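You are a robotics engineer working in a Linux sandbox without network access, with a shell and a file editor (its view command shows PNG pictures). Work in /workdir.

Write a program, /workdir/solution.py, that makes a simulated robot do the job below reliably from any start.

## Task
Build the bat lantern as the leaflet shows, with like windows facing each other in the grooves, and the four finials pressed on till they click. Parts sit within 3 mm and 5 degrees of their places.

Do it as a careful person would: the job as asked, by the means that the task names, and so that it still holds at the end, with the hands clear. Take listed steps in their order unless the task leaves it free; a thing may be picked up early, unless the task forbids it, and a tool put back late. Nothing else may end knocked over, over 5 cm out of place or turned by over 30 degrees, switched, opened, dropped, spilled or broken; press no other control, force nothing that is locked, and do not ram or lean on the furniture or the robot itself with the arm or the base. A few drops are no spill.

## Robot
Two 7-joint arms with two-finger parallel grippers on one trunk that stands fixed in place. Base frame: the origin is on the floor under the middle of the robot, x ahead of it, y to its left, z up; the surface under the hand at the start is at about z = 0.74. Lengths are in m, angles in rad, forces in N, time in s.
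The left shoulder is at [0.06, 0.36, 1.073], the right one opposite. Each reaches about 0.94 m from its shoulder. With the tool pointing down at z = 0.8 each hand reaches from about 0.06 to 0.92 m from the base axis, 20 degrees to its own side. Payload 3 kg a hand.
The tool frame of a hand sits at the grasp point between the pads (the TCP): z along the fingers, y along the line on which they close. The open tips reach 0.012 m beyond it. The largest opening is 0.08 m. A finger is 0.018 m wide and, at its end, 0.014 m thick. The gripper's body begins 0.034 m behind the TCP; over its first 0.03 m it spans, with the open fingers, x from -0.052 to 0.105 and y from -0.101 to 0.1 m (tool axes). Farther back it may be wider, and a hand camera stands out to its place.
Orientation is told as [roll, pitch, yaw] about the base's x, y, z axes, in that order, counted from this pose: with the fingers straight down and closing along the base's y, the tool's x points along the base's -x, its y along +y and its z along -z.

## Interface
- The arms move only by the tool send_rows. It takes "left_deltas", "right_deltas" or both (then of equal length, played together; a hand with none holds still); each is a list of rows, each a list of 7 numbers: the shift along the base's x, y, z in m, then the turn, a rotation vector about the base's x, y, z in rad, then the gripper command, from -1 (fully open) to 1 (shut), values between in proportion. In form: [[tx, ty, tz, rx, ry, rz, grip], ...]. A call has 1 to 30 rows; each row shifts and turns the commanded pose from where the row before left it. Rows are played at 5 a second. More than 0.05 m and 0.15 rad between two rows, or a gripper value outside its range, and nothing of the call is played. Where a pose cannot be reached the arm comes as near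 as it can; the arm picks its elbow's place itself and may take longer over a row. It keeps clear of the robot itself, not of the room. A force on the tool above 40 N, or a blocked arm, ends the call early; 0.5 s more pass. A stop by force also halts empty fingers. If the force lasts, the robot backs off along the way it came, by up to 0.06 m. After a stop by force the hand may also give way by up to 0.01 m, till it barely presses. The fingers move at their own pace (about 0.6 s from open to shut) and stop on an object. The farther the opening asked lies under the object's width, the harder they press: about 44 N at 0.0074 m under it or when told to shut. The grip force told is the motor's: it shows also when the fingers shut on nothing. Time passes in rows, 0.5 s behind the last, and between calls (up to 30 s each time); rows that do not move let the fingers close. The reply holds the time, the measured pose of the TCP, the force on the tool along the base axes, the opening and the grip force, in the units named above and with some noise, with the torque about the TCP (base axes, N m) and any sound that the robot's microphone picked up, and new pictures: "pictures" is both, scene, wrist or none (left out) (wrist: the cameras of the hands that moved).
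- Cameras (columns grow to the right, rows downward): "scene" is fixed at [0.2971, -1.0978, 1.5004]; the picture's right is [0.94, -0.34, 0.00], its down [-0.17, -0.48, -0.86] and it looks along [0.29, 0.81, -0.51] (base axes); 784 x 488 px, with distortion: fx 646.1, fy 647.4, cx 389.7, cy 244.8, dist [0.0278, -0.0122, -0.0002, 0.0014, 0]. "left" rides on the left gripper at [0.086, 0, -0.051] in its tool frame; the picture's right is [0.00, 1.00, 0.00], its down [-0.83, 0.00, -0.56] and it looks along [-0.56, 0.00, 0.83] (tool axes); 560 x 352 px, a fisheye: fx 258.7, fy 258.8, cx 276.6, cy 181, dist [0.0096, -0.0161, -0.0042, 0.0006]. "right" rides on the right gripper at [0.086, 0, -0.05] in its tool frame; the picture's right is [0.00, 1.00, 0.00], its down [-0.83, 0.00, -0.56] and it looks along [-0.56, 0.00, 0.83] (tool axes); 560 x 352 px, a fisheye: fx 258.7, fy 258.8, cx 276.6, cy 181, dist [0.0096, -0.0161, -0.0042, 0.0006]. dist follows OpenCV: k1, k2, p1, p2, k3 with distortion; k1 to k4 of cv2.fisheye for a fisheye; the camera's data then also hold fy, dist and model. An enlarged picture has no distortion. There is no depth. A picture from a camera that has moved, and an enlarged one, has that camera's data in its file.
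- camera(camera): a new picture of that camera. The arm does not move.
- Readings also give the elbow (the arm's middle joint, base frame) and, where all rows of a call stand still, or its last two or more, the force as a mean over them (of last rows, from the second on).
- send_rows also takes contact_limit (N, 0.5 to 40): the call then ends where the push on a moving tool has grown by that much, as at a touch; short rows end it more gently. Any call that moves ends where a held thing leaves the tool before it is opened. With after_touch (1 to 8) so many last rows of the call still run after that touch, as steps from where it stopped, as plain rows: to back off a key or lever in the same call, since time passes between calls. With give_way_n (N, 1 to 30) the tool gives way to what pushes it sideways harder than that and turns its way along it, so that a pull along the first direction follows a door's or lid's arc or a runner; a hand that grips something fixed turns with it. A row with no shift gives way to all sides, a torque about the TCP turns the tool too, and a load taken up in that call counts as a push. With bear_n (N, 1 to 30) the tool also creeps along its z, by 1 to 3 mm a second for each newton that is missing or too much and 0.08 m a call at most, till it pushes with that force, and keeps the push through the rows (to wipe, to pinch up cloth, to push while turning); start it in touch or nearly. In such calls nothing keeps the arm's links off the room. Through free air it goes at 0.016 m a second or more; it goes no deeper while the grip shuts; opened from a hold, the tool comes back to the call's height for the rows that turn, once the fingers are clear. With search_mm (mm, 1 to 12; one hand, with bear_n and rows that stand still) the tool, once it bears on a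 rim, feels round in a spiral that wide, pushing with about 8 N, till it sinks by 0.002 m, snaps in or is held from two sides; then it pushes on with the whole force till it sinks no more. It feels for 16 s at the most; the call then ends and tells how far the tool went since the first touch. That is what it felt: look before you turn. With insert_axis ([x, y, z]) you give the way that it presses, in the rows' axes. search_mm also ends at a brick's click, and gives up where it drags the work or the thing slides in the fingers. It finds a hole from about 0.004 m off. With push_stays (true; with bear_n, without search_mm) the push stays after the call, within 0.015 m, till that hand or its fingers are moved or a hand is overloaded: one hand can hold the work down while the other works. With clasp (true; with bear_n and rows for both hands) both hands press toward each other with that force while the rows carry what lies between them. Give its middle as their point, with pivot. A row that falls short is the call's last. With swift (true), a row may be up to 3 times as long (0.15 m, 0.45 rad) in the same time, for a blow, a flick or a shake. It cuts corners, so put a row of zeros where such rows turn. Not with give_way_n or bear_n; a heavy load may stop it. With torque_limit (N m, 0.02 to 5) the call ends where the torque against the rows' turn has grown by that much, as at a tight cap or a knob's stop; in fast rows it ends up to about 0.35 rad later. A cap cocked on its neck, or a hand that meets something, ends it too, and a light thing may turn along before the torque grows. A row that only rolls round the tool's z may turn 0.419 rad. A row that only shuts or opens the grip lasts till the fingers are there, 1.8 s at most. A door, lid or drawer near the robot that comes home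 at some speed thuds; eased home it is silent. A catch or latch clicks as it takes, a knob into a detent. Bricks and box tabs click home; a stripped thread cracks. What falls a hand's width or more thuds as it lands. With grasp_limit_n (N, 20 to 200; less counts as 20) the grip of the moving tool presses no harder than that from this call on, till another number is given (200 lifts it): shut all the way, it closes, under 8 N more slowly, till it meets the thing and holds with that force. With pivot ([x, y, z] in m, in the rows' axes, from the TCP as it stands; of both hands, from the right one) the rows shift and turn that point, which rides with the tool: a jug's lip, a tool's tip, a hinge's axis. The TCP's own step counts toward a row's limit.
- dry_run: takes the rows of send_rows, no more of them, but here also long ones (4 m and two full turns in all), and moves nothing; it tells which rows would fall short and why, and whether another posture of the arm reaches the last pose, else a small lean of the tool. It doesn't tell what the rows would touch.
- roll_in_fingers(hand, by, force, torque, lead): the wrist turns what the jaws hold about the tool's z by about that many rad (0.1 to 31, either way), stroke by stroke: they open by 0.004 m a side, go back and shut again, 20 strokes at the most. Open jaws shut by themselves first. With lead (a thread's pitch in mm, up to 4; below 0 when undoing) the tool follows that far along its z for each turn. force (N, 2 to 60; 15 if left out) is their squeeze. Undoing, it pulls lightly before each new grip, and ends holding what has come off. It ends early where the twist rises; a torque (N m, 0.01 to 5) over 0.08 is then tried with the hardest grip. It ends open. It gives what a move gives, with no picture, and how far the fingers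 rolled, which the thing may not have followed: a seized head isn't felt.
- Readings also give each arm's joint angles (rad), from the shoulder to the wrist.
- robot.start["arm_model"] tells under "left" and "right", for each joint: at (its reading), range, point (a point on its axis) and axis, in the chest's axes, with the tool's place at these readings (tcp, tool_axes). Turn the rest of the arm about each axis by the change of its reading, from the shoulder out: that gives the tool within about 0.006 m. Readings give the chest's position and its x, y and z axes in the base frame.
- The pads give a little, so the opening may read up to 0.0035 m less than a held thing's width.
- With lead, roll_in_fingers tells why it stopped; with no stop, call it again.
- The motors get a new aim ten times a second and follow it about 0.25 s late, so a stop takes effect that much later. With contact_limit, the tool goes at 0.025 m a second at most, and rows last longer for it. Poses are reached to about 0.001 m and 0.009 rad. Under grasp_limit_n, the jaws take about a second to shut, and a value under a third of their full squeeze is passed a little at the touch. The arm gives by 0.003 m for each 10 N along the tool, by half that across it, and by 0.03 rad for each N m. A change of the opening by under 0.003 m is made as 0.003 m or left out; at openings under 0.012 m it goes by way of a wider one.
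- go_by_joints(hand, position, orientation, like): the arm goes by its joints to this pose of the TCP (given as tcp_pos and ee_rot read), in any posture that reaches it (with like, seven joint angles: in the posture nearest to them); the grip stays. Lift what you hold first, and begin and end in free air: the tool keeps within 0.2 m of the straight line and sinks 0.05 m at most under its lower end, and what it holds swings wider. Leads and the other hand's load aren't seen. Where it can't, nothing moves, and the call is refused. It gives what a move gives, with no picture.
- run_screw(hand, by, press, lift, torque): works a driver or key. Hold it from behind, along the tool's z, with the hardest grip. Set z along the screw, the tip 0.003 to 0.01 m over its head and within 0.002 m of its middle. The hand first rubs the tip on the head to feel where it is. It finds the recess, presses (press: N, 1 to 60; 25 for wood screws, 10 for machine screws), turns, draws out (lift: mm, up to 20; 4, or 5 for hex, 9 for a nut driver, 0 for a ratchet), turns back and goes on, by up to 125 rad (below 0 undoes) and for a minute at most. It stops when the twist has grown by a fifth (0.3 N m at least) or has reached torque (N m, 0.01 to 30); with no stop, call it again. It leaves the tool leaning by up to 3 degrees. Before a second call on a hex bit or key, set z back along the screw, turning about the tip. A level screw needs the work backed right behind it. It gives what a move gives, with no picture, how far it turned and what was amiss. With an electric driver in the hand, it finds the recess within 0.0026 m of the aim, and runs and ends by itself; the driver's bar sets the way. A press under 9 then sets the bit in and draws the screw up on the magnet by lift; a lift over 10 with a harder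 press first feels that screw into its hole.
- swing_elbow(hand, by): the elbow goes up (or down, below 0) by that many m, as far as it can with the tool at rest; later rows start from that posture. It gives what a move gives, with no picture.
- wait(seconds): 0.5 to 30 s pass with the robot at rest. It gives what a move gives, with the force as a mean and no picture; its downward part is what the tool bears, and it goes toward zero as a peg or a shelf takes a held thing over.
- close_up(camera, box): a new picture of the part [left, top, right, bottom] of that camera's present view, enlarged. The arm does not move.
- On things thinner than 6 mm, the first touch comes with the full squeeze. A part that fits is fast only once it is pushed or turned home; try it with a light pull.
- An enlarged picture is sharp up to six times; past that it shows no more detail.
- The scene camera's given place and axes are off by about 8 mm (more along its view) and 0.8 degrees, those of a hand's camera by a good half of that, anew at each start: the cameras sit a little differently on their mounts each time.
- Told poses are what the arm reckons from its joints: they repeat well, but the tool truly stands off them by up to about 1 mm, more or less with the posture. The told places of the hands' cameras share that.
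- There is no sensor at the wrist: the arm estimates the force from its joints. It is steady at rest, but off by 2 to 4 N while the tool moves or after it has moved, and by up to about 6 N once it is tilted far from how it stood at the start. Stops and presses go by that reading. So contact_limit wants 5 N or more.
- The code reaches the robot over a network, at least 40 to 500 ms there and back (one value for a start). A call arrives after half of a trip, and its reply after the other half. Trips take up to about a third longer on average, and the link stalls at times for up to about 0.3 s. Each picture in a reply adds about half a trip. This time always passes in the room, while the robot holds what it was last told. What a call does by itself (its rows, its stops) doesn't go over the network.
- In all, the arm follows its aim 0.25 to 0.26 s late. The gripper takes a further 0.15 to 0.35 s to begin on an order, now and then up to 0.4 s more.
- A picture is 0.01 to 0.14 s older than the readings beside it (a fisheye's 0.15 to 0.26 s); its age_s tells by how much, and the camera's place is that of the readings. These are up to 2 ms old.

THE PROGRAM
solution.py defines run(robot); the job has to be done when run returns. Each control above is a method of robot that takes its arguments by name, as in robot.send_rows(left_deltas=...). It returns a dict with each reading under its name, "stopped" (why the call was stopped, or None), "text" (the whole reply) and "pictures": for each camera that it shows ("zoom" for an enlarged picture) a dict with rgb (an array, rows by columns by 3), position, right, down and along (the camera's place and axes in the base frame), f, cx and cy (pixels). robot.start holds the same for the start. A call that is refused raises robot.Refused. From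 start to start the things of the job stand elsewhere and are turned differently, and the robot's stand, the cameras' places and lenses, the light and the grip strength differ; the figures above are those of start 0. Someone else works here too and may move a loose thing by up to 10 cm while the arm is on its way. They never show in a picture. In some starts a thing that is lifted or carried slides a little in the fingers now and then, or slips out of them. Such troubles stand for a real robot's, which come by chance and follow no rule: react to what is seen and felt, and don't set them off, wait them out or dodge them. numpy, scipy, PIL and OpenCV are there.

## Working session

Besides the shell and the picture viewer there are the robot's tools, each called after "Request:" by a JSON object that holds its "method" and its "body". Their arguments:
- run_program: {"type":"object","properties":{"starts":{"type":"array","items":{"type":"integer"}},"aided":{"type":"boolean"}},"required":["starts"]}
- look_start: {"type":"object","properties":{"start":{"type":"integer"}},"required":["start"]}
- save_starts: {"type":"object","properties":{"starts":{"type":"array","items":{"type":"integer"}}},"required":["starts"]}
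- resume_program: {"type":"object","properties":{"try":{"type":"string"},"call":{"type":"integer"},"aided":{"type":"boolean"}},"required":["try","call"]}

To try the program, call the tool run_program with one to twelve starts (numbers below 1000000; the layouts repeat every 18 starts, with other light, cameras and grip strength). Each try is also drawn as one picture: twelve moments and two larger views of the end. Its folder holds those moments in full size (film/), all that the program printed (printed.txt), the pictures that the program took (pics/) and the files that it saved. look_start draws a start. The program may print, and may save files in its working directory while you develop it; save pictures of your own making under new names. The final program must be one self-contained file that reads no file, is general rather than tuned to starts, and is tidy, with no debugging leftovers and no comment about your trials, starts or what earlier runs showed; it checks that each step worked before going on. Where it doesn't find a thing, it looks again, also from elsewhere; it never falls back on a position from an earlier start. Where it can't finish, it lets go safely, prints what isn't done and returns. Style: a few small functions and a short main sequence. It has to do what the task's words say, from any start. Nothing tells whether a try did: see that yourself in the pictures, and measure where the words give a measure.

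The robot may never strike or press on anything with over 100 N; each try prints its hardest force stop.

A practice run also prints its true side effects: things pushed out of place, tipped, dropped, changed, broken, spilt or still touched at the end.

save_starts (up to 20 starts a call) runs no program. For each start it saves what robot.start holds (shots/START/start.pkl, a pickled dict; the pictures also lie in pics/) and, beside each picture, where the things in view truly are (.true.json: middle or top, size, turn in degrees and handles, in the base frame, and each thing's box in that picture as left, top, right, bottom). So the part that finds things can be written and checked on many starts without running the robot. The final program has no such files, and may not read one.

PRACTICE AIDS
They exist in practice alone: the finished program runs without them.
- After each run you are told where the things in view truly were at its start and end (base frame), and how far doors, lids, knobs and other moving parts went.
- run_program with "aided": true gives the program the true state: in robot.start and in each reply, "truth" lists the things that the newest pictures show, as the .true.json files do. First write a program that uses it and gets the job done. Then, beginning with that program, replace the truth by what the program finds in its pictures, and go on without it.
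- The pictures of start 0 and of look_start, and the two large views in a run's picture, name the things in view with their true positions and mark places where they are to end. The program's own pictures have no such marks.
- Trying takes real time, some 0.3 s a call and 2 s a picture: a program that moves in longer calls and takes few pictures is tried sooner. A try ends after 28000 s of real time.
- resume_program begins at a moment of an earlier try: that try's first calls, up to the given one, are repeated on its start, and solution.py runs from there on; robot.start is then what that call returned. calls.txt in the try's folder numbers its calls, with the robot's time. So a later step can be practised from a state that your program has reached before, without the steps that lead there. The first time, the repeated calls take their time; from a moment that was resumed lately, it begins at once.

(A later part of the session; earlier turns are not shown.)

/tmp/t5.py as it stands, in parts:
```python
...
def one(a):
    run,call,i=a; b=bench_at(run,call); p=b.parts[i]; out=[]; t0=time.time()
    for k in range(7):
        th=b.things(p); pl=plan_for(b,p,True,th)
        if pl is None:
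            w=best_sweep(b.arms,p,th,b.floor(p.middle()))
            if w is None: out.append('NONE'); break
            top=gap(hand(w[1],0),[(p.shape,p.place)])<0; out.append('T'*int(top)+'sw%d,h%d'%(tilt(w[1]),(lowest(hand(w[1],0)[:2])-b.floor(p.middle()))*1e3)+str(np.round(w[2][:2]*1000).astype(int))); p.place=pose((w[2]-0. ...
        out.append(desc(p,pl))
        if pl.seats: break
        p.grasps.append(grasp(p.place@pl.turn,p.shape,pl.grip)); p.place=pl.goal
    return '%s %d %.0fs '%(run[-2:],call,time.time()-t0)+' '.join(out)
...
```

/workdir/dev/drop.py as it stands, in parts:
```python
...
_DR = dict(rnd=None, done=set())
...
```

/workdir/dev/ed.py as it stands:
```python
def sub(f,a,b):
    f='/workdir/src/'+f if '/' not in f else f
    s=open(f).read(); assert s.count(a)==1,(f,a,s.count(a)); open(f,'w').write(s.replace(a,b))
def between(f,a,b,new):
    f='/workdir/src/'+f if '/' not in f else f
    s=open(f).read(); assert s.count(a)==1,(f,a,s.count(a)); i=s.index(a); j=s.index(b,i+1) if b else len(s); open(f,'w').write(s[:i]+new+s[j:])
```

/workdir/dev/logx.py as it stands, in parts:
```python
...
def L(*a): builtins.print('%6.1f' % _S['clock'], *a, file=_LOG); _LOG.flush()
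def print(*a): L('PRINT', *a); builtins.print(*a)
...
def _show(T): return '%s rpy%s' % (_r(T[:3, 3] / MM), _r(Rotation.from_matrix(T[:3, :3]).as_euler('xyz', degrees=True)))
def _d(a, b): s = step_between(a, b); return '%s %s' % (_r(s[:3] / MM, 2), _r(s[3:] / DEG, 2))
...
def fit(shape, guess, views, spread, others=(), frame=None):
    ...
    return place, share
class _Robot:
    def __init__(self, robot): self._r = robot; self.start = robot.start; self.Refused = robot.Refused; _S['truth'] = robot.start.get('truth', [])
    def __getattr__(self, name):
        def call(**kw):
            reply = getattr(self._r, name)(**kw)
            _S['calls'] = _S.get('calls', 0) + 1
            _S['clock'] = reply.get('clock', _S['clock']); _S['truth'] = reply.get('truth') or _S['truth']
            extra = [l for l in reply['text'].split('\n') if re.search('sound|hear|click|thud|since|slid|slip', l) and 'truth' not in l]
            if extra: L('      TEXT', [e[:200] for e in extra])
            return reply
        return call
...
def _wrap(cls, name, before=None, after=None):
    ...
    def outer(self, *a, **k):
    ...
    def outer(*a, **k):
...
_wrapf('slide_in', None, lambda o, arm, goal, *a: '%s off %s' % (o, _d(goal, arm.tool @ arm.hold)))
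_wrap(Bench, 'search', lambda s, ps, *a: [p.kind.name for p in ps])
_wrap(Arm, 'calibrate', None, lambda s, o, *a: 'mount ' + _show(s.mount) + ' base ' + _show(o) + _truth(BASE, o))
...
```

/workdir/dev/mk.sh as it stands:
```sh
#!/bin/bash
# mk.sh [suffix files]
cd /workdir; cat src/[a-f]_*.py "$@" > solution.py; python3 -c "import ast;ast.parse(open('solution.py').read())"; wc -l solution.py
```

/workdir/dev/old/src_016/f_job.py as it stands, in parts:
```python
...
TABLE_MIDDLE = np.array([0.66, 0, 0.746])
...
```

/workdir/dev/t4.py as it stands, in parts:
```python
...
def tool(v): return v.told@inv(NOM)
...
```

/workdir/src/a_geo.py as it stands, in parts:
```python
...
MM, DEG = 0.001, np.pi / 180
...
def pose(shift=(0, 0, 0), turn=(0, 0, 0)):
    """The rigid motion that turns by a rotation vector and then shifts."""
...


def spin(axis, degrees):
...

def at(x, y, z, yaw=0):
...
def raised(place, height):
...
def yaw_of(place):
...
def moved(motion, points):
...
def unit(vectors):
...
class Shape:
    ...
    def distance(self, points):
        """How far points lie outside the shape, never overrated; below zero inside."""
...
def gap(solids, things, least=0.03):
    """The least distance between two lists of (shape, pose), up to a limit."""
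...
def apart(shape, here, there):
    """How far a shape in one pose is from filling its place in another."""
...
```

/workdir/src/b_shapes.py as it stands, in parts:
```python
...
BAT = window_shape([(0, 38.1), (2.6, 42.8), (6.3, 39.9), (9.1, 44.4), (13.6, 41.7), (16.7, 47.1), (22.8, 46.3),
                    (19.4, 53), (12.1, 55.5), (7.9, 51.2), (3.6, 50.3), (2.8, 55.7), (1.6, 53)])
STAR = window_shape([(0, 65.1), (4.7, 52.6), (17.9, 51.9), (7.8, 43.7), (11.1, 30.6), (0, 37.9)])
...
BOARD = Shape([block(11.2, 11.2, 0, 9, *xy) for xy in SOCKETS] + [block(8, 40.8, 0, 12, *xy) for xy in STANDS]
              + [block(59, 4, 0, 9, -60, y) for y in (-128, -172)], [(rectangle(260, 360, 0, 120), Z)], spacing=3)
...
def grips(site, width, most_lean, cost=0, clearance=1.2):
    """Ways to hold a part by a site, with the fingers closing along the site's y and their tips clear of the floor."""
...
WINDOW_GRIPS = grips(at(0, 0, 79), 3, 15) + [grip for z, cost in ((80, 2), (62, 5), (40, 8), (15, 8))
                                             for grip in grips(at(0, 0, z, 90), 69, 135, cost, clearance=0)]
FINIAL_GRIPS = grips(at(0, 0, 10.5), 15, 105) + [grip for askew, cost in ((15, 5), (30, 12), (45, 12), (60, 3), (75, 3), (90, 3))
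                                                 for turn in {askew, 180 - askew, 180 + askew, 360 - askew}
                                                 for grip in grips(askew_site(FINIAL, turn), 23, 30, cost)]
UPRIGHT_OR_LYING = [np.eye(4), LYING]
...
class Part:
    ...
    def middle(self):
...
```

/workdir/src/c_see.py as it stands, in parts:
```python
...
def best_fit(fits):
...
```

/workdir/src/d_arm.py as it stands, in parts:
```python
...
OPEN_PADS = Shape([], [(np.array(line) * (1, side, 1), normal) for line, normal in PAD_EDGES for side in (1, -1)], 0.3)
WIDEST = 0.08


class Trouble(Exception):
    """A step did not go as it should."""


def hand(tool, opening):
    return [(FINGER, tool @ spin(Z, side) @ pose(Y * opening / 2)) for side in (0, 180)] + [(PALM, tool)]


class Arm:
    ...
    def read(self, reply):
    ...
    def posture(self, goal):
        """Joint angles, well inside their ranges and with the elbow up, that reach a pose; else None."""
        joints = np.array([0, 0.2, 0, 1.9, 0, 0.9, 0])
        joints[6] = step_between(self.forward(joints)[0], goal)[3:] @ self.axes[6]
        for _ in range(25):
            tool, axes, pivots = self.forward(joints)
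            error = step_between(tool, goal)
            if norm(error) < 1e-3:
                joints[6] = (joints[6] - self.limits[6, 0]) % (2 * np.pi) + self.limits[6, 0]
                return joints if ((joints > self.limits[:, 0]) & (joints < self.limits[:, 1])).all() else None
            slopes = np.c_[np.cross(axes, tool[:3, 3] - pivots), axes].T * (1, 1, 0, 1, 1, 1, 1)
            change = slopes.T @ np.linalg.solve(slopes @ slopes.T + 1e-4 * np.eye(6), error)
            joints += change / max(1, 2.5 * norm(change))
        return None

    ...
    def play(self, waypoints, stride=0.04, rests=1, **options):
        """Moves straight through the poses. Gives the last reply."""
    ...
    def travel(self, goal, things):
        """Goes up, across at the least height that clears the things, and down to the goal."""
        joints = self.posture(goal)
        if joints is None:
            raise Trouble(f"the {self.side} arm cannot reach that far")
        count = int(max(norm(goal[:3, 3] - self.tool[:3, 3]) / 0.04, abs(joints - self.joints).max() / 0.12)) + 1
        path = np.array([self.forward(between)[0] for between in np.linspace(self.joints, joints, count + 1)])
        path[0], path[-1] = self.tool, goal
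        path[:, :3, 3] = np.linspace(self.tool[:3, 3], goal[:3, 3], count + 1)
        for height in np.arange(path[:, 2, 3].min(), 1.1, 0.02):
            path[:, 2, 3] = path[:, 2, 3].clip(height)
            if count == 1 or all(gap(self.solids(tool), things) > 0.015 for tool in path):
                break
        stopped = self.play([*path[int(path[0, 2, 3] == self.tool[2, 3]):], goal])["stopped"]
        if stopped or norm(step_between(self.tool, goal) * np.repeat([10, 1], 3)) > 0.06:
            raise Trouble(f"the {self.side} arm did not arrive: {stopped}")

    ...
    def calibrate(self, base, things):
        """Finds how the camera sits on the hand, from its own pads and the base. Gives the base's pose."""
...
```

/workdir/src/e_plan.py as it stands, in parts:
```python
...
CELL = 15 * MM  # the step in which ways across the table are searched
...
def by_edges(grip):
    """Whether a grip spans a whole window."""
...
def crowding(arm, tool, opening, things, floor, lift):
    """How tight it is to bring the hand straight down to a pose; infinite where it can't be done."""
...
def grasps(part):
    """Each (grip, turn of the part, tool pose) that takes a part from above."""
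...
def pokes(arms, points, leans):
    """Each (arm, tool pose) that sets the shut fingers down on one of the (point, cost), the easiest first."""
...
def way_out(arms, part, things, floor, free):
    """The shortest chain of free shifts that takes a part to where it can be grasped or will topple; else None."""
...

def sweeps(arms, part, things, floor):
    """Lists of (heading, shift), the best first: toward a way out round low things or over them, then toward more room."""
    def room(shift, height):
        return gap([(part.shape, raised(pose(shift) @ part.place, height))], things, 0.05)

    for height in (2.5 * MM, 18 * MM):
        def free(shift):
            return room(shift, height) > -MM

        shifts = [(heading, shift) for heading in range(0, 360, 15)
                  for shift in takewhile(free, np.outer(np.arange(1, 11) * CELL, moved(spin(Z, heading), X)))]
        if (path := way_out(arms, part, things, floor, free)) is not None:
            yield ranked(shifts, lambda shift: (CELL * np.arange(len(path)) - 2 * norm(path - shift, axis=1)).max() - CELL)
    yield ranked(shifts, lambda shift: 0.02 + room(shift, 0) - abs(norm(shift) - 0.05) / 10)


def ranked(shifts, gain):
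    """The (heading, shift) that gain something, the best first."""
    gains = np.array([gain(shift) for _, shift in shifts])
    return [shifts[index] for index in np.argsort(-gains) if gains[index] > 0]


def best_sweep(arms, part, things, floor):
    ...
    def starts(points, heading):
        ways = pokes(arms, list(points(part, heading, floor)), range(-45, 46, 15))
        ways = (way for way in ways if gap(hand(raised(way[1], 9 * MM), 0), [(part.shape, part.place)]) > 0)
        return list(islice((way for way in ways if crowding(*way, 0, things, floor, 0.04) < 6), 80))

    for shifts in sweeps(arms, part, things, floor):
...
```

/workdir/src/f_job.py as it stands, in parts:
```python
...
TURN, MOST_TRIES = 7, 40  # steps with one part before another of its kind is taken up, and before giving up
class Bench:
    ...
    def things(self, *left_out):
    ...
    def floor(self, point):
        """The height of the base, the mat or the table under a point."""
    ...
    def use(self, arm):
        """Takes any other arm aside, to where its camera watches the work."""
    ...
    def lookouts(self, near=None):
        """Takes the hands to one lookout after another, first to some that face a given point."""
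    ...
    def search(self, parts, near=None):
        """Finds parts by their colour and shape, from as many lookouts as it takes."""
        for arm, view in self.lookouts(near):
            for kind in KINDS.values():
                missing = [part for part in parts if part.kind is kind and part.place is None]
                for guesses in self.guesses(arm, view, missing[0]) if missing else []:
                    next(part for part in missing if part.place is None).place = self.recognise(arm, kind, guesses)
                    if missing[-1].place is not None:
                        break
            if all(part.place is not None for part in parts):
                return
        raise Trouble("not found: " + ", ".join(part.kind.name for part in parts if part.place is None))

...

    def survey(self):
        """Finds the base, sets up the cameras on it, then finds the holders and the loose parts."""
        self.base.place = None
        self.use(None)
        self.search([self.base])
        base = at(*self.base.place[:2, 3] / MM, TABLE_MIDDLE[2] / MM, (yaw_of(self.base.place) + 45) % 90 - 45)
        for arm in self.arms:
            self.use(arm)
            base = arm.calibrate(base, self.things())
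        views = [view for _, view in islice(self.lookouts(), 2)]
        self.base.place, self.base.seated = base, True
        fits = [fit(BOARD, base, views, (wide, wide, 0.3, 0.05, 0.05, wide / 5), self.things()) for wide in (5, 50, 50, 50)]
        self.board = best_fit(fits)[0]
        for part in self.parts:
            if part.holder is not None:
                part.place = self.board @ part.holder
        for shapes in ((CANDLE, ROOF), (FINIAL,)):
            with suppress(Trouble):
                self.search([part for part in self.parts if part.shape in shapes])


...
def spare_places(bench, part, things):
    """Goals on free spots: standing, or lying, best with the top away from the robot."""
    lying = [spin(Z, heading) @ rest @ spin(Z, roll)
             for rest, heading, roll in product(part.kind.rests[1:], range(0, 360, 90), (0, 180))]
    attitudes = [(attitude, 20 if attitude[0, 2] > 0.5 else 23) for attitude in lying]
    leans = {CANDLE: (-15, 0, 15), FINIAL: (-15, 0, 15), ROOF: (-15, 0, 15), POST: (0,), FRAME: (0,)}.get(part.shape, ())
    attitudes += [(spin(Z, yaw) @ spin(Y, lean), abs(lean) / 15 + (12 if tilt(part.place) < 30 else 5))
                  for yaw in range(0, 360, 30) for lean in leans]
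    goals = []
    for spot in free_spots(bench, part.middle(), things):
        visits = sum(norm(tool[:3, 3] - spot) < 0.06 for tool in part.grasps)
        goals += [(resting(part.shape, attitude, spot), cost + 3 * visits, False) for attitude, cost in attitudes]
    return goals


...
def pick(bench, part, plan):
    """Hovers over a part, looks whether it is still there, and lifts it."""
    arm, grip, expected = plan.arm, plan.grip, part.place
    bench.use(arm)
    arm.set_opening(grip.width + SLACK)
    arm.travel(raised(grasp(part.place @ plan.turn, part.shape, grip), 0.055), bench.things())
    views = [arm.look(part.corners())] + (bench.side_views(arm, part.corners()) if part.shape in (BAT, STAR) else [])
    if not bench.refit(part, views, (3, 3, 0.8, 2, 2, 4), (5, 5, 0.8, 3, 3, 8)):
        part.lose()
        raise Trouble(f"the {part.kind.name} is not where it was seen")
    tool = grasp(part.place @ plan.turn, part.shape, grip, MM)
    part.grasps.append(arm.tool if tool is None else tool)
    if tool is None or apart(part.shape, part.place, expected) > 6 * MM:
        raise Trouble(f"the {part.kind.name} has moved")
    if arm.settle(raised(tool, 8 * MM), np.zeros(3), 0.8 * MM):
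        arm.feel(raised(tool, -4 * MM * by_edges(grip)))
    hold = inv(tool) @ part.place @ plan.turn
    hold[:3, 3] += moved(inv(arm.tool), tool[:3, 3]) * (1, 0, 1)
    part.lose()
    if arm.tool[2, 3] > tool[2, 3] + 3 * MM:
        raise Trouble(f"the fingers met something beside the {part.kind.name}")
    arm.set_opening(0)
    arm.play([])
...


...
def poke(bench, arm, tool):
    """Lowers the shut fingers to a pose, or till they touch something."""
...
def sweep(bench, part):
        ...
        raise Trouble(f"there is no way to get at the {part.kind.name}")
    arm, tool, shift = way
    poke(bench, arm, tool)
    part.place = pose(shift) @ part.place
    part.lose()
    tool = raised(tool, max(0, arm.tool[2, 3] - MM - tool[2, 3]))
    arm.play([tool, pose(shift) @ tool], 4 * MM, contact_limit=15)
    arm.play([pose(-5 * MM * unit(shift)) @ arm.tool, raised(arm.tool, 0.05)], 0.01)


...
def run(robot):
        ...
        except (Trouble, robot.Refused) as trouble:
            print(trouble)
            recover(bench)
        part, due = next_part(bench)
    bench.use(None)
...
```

View /tmp/m.png

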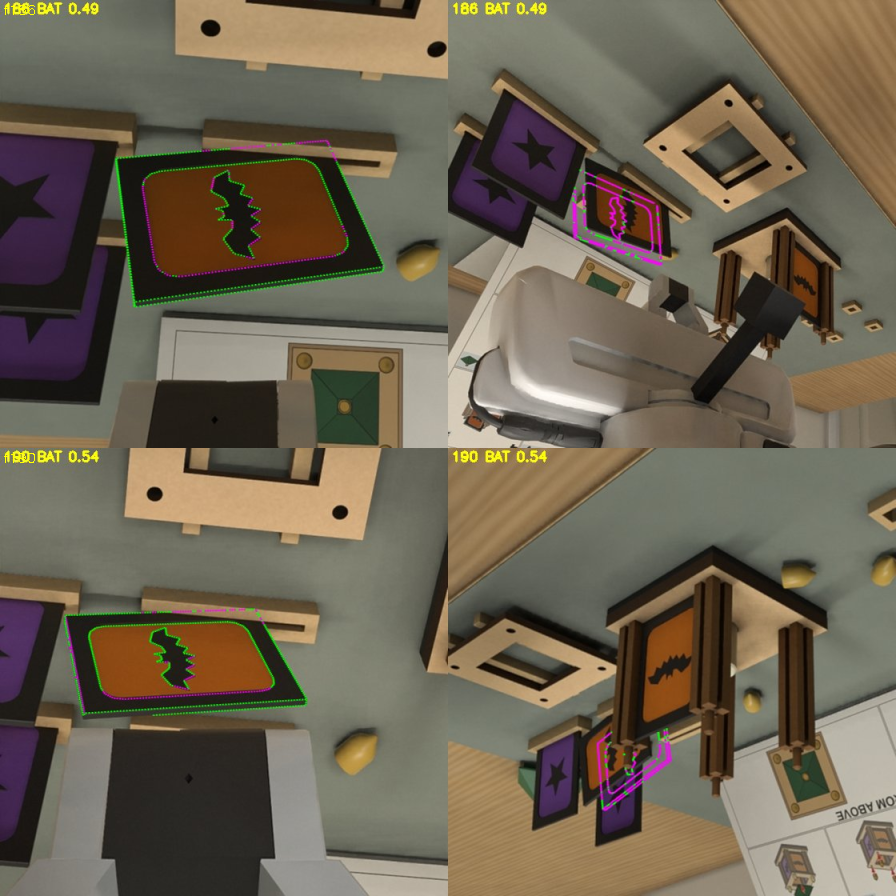

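```bash
cd /workdir && cp -r src dev/old/src_019 && cat > /tmp/e.py <<'EOF'
exec(open('/workdir/dev/ed.py').read())
# face grips all round
sub('b_shapes.py','''                                             for grip in grips(at(0, 0, z, 90), 69, 135, cost, clearance=0)]
''','''                                             for grip in grips(at(0, 0, z, 90), 69, 135, cost, clearance=0)]
WINDOW_GRIPS += [grip for x, z, side in ((0, 83, 0), (26, 81, 45), (28, 60, 90), (28, 30, 90), (26, 9, 135), (0, 7, 180))
                 for grip in grips(at(x, 0, z) @ spin(Y, side), 3, 45, 10)]
''')
sub('f_job.py','''    goals = []
    for spot in free_spots''','''    attitudes += [(spin(Z, yaw) @ spin(X, 14) @ spin(Y, roll), 30)
                  for yaw in range(0, 360, 90) for roll in range(0, 360, 45) if part.shape in (BAT, STAR)]
    goals = []
    for spot in free_spots''')
sub('f_job.py','''"""Goals on free spots: standing, or lying, best with the top away from the robot."""''','''"""Goals on free spots: standing, or lying, best with the top away from the robot; for a window, also about to lie down."""''')
# keep clear of the other hand
sub('d_arm.py','''                return joints if ((joints > self.limits[:, 0]) & (joints < self.limits[:, 1])).all() else None
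''','''                within = ((joints > self.limits[:, 0]) & (joints < self.limits[:, 1])).all()
                return joints if within and norm(pivots[4, :2] - WATCHPOST * (1, -self.sign)) > 0.18 else None
''')
sub('d_arm.py','''"""Joint angles, well inside their ranges and with the elbow up, that reach a pose; else None."""''','''"""Joint angles that reach a pose well inside their ranges, elbow up and clear of the other hand; else None."""''')
sub('d_arm.py','''WIDEST = 0.08
''','''WIDEST = 0.08
WATCHPOST = np.array([0.395, 0.316])  # over which point the left hand waits while the right one works
''')
sub('d_arm.py','''    """A step did not go as it should."""
''','''    """A step did not go as it should."""


class Setback(Trouble):
    """A trouble that may be met only a few times before the job is given up."""
''')
sub('d_arm.py','''raise Trouble(f"the {self.side} arm did not arrive: {stopped}")''','''raise Setback(f"the {self.side} arm did not arrive: {stopped or 'it fell short'}")''')
sub('f_job.py','''raise Trouble("not found: "''','''raise Setback("not found: "''')
sub('f_job.py','''            print(trouble)
''','''            print(trouble)
            part.tries += TURN * isinstance(trouble, Setback)
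''')
sub('f_job.py','''if arm.tool[2, 3] > tool[2, 3] + 3 * MM:''','''if arm.tool[2, 3] > tool[2, 3] + (8 if by_edges(grip) else 3) * MM:''')
# board
between('f_job.py','    def survey(self):','        for part in self.parts:\n            if part.holder','''    def find_board(self, guess):
        """The pose of the mat with its holders."""
        views = [view for _, view in islice(self.lookouts(), 2)]
        others = [thing for thing in self.things() if thing[0] is not BOARD]
        return best_fit(fit(BOARD, guess, views, (wide, wide, 0.3, 0.05, 0.05, wide / 5), others) for wide in (5, 20, 50, 50, 50))[0]

    def follow_board(self):
        """Looks whether the mat has slid, and with it all that is on it."""
        board = self.find_board(self.board)
        if apart(BOARD, board, self.board) > 4 * MM:
            for part in self.parts:
                if part.place is not None and self.floor(part.middle()) >= self.board[2, 3]:
                    part.place = board @ inv(self.board) @ part.place
            self.board = board

    def survey(self):
        """Finds the base, sets up the cameras on it, then finds the holders and the loose parts."""
        self.base.place = None
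        self.use(None)
        self.search([self.base])
        base = at(*self.base.place[:2, 3] / MM, TABLE_MIDDLE[2] / MM, (yaw_of(self.base.place) + 45) % 90 - 45)
        for arm in self.arms:
            self.use(arm)
            base = arm.calibrate(base, self.things())
        self.base.place = base
        self.board, self.base.seated = self.find_board(base), True
''')
sub('f_job.py','''    arm, tool, shift = way
    poke(bench, arm, tool)''','''    arm, tool, shift = way
    part.grasps.append(tool)
    poke(bench, arm, tool)''')
sub('f_job.py','''4 * MM, contact_limit=15)
    arm.play([pose(-5 * MM * unit(shift)) @ arm.tool, raised(arm.tool, 0.05)], 0.01)
''','''4 * MM, contact_limit=5.5)
    arm.play([pose(-5 * MM * unit(shift)) @ arm.tool, raised(arm.tool, 0.05)], 0.01)
    bench.follow_board()
''')
between('e_plan.py','def sweeps(','def ranked','''def sweeps(arms, part, things, floor):
    """Lists of (heading, shift), the best first: toward a way out, then toward more room."""
    cloud = moved(part.place, part.shape.cloud)
    foot = cloud[cloud[:, 2] < cloud[:, 2].min() + 4 * MM] + 2.5 * MM * Z

    def room(shift):
        return gap([(part.shape, pose(shift) @ part.place)], things, 0.05)

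    def free(shift):
        """The part can ride up on low things, but its foot can't."""
        stumbles = (shape.distance(moved(inv(place), foot + shift)).min() < -MM for shape, place in things)
        return room(shift + 18 * MM * Z) > -MM and not any(stumbles)

    shifts = [(heading, shift) for heading in range(0, 360, 15)
              for shift in takewhile(free, np.outer(np.arange(1, 7) * CELL, moved(spin(Z, heading), X)))]
    if (path := way_out(arms, part, things, floor, free)) is not None:
        yield ranked(shifts, lambda shift: (CELL * np.arange(len(path)) - 2 * norm(path - shift, axis=1)).max() - CELL)
    yield ranked(shifts, lambda shift: 0.02 + room(shift) - abs(norm(shift) - 0.05) / 10)


''')
sub('e_plan.py','''        ways = (way for way in ways if gap(hand(raised(way[1], 9 * MM), 0), [(part.shape, part.place)]) > 0)
''','''        ways = (way for way in ways if gap(hand(raised(way[1], 9 * MM), 0), [(part.shape, part.place)]) > 0)
        ways = (way for way in ways if all(norm((way[1] - earlier)[:3, 3]) > 0.01 for earlier in part.grasps))
''')
EOF
python3 /tmp/e.py && cat > /tmp/t9.py <<'EOF'
exec(open('/tmp/t5.py').read().split("import re")[0])
import re,glob
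jobs=[]
for run in sorted(glob.glob('/workdir/runs/01[89]_start*')):
    txt=open(run+'/log.txt').read(); run=run.split('/')[-1]
    # first planning state after each drop
    for m in re.finditer(r'DROPPED (bat|star)',txt):
        blocks=re.findall(r'#(\d+) try (\d+) call (\d+)\n(.*\n)',txt[m.end():])
        b=next((x for x in blocks if 'plan_for' in x[3]),None)
        if b and 'NONE' in b[3]: jobs.append((run,int(b[2]),int(b[0])))
jobs+=[('019_start38',946,6),('019_start53',237,6),('019_start45',360,7),('018_start45',473,8)]
def one2(a): return a[0][:3]+'_'+one(a)
from multiprocessing import Pool
with Pool(2) as pool:
    for r in pool.imap(one2,jobs): print(r,flush=True)
EOF
sed -i 's/for k in range(7)/for k in range(5)/; s/p.place=pose((w\[2\]-0.012/p.grasps.append(w[1]); p.place=pose((w[2]-0.012/; s/if pl.seats: break/if pl.seats or (pl.grip.width<.01 and pl.cost>40): break/' /tmp/t5.py; time timeout 570 python3 /tmp/t9.py
```

```text
018_36 186 149s Tsw14,h15[-30 -52] Tsw14,h15[-23 -39] sw14,h13[ 8 29] sw0,h15[29  8] NONE
018_38 181 86s sw29,h13[15 26] sw14,h13[29  8] NONE
018_39 238 9s sw0,h-2[ -27 -101] sw0,h13[  0 -75] staE:r-113/45>89/-45(12.1)
018_39 351 250s sw29,h-2[  0 -60] Tsw29,h3[-39 -23] sw29,h-2[ 0 60] sw29,h-2[  0 -60] sw29,h-2[ 0 60]
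018_41 537 0s bat:l-109/5>0/-13*(44.8)
018_42 377 17s sw44,h12[-45   0] sw30,h13[-45   0] sw14,h57[-45   0] Tsw0,h13[-45   0] sw0,h58[-45   0]
018_43 281 6s sw0,h13[  0 -90] sw0,h13[ 65 -38] staE:r-91/14>180/14*(32.0) staE:l0/45>-87/-45(11.2)
018_44 320 19s sw0,h13[  0 105] sw14,h13[-42  42] sw0,h-2[ 0 60] sw14,h-2[-19 -72] staE:r91/-14>0/-14*(31.1)
018_45 251 30s Tsw14,h17[23 87] sw29,h30[ 0 45] sw29,h13[23 39] sw29,h30[53 91] sw0,h31[ 0 60]
018_45 473 20s sw29,h13[ 0 90] sw14,h-2[ 0 60] Tsw0,h0[ 0 45] Tsw0,h0[ 0 45] Tsw14,h0[ 0 45]
018_45 570 7s sw0,h-2[  0 -60] staE:r151/42>0/45*(40.5) staE:r0/29>82/-59(13.7)
018_47 302 1s staE:r-80/38>0/30*(47.9) staE:r0/0>87/15(5.1)
019_38 274 0s bat:r82/14>90/-13*(44.3)
019_45 182 145s sw29,h13[12 43] sw30,h13[ 39 -23] NONE
019_45 210 33s Tsw14,h18[23 87] sw29,h31[ 0 45] sw14,h31[42 42] sw14,h31[ 27 101] sw14,h-2[ 0 60]
019_49 229 4s Tsw14,h14[-45   0] staE:r-138/45>89/-45(15.0)
019_49 255 7s sw0,h17[-75   0] Tsw0,h0[-45   0] staE:r89/44>90/-45(11.1)
019_50 286 0s sta:r-158/0>90/-14*(45.3)
019_52 244 3s sw0,h-2[-45   0] batE:l-167/45>0/-45(11.9)
019_53 199 22s sw14,h47[-29   8] NONE
019_54 241 4s sw44,h12[-45   0] staE:l-175/45>-89/-45(11.9)
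019_38 946 0s bat:r83/13>89/-13*(44.3)
019_53 237 0s NONE
019_45 360 32s sw29,h13[ 32 -32] Tsw14,h13[-30  52] sw29,h13[ 0 60] sw14,h13[-16 -58] Tsw14,h13[-8 29]
018_45 473 19s sw29,h13[ 0 90] sw14,h-2[ 0 60] Tsw0,h0[ 0 45] Tsw0,h0[ 0 45] Tsw14,h0[ 0 45]
real	7m13.556s
user	14m19.539s
sys	0m0.145s
```

```bash
cd /workdir && sed -i 's/np.outer(np.arange(1, 7) \* CELL/np.outer(np.arange(1, 10) * CELL/' src/e_plan.py && cat > /tmp/e.py <<'EOF'
exec(open('/workdir/dev/ed.py').read())
sub('/workdir/dev/logx.py',"""            reply = getattr(self._r, name)(**kw)
""","""            if time.time() - _T0 > _CAP: raise RuntimeError('real time cap')
            reply = getattr(self._r, name)(**kw)
""")
sub('/workdir/dev/logx.py',"class _Robot:","_T0, _CAP = time.time(), 3300\nclass _Robot:")
sub('/workdir/dev/logx.py',"_wrap(Bench, 'search',","_wrap(Bench, 'find_board', None, lambda s, o, g: _show(o) + ' moved ' + _d(g, o))\n_wrap(Bench, 'search',")
EOF
python3 /tmp/e.py; cat > /tmp/cfg.py <<'EOF'
_DROP_SEED = 3
_DROP = {'post': 0.12, 'finial': 0.08, 'top frame': 0.4, 'roof': 0.4, 'candle': 0.3}
_adv = advance
def advance(bench, part, due):
    if part.shape is BAT and not _DR.get('pushed') and _DR['rnd'].uniform() < 0.35:
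        point = moved(bench.board, np.array([-10 + 11.2 + 16, 235, 2.5]) * MM)
        for arm, tool in pokes(bench.arms, [(point, 0)], [0]):
            if crowding(arm, tool, 0, bench.things(), 0.746, 0.04) < 6:
                L('MATTEST'); poke(bench, arm, tool)
                arm.play([tool, pose(-0.04 * X) @ tool], 4 * MM, contact_limit=5.5)
                arm.play([pose(5 * MM * X) @ arm.tool, raised(arm.tool, 0.05)], 0.01)
                bench.follow_board()
                break
    if part.shape is BAT: _DR['pushed'] = True
    return _adv(bench, part, due)
EOF
dev/mk.sh dev/logx.py dev/drop.py /tmp/cfg.py
```

```text
1551 solution.py
```

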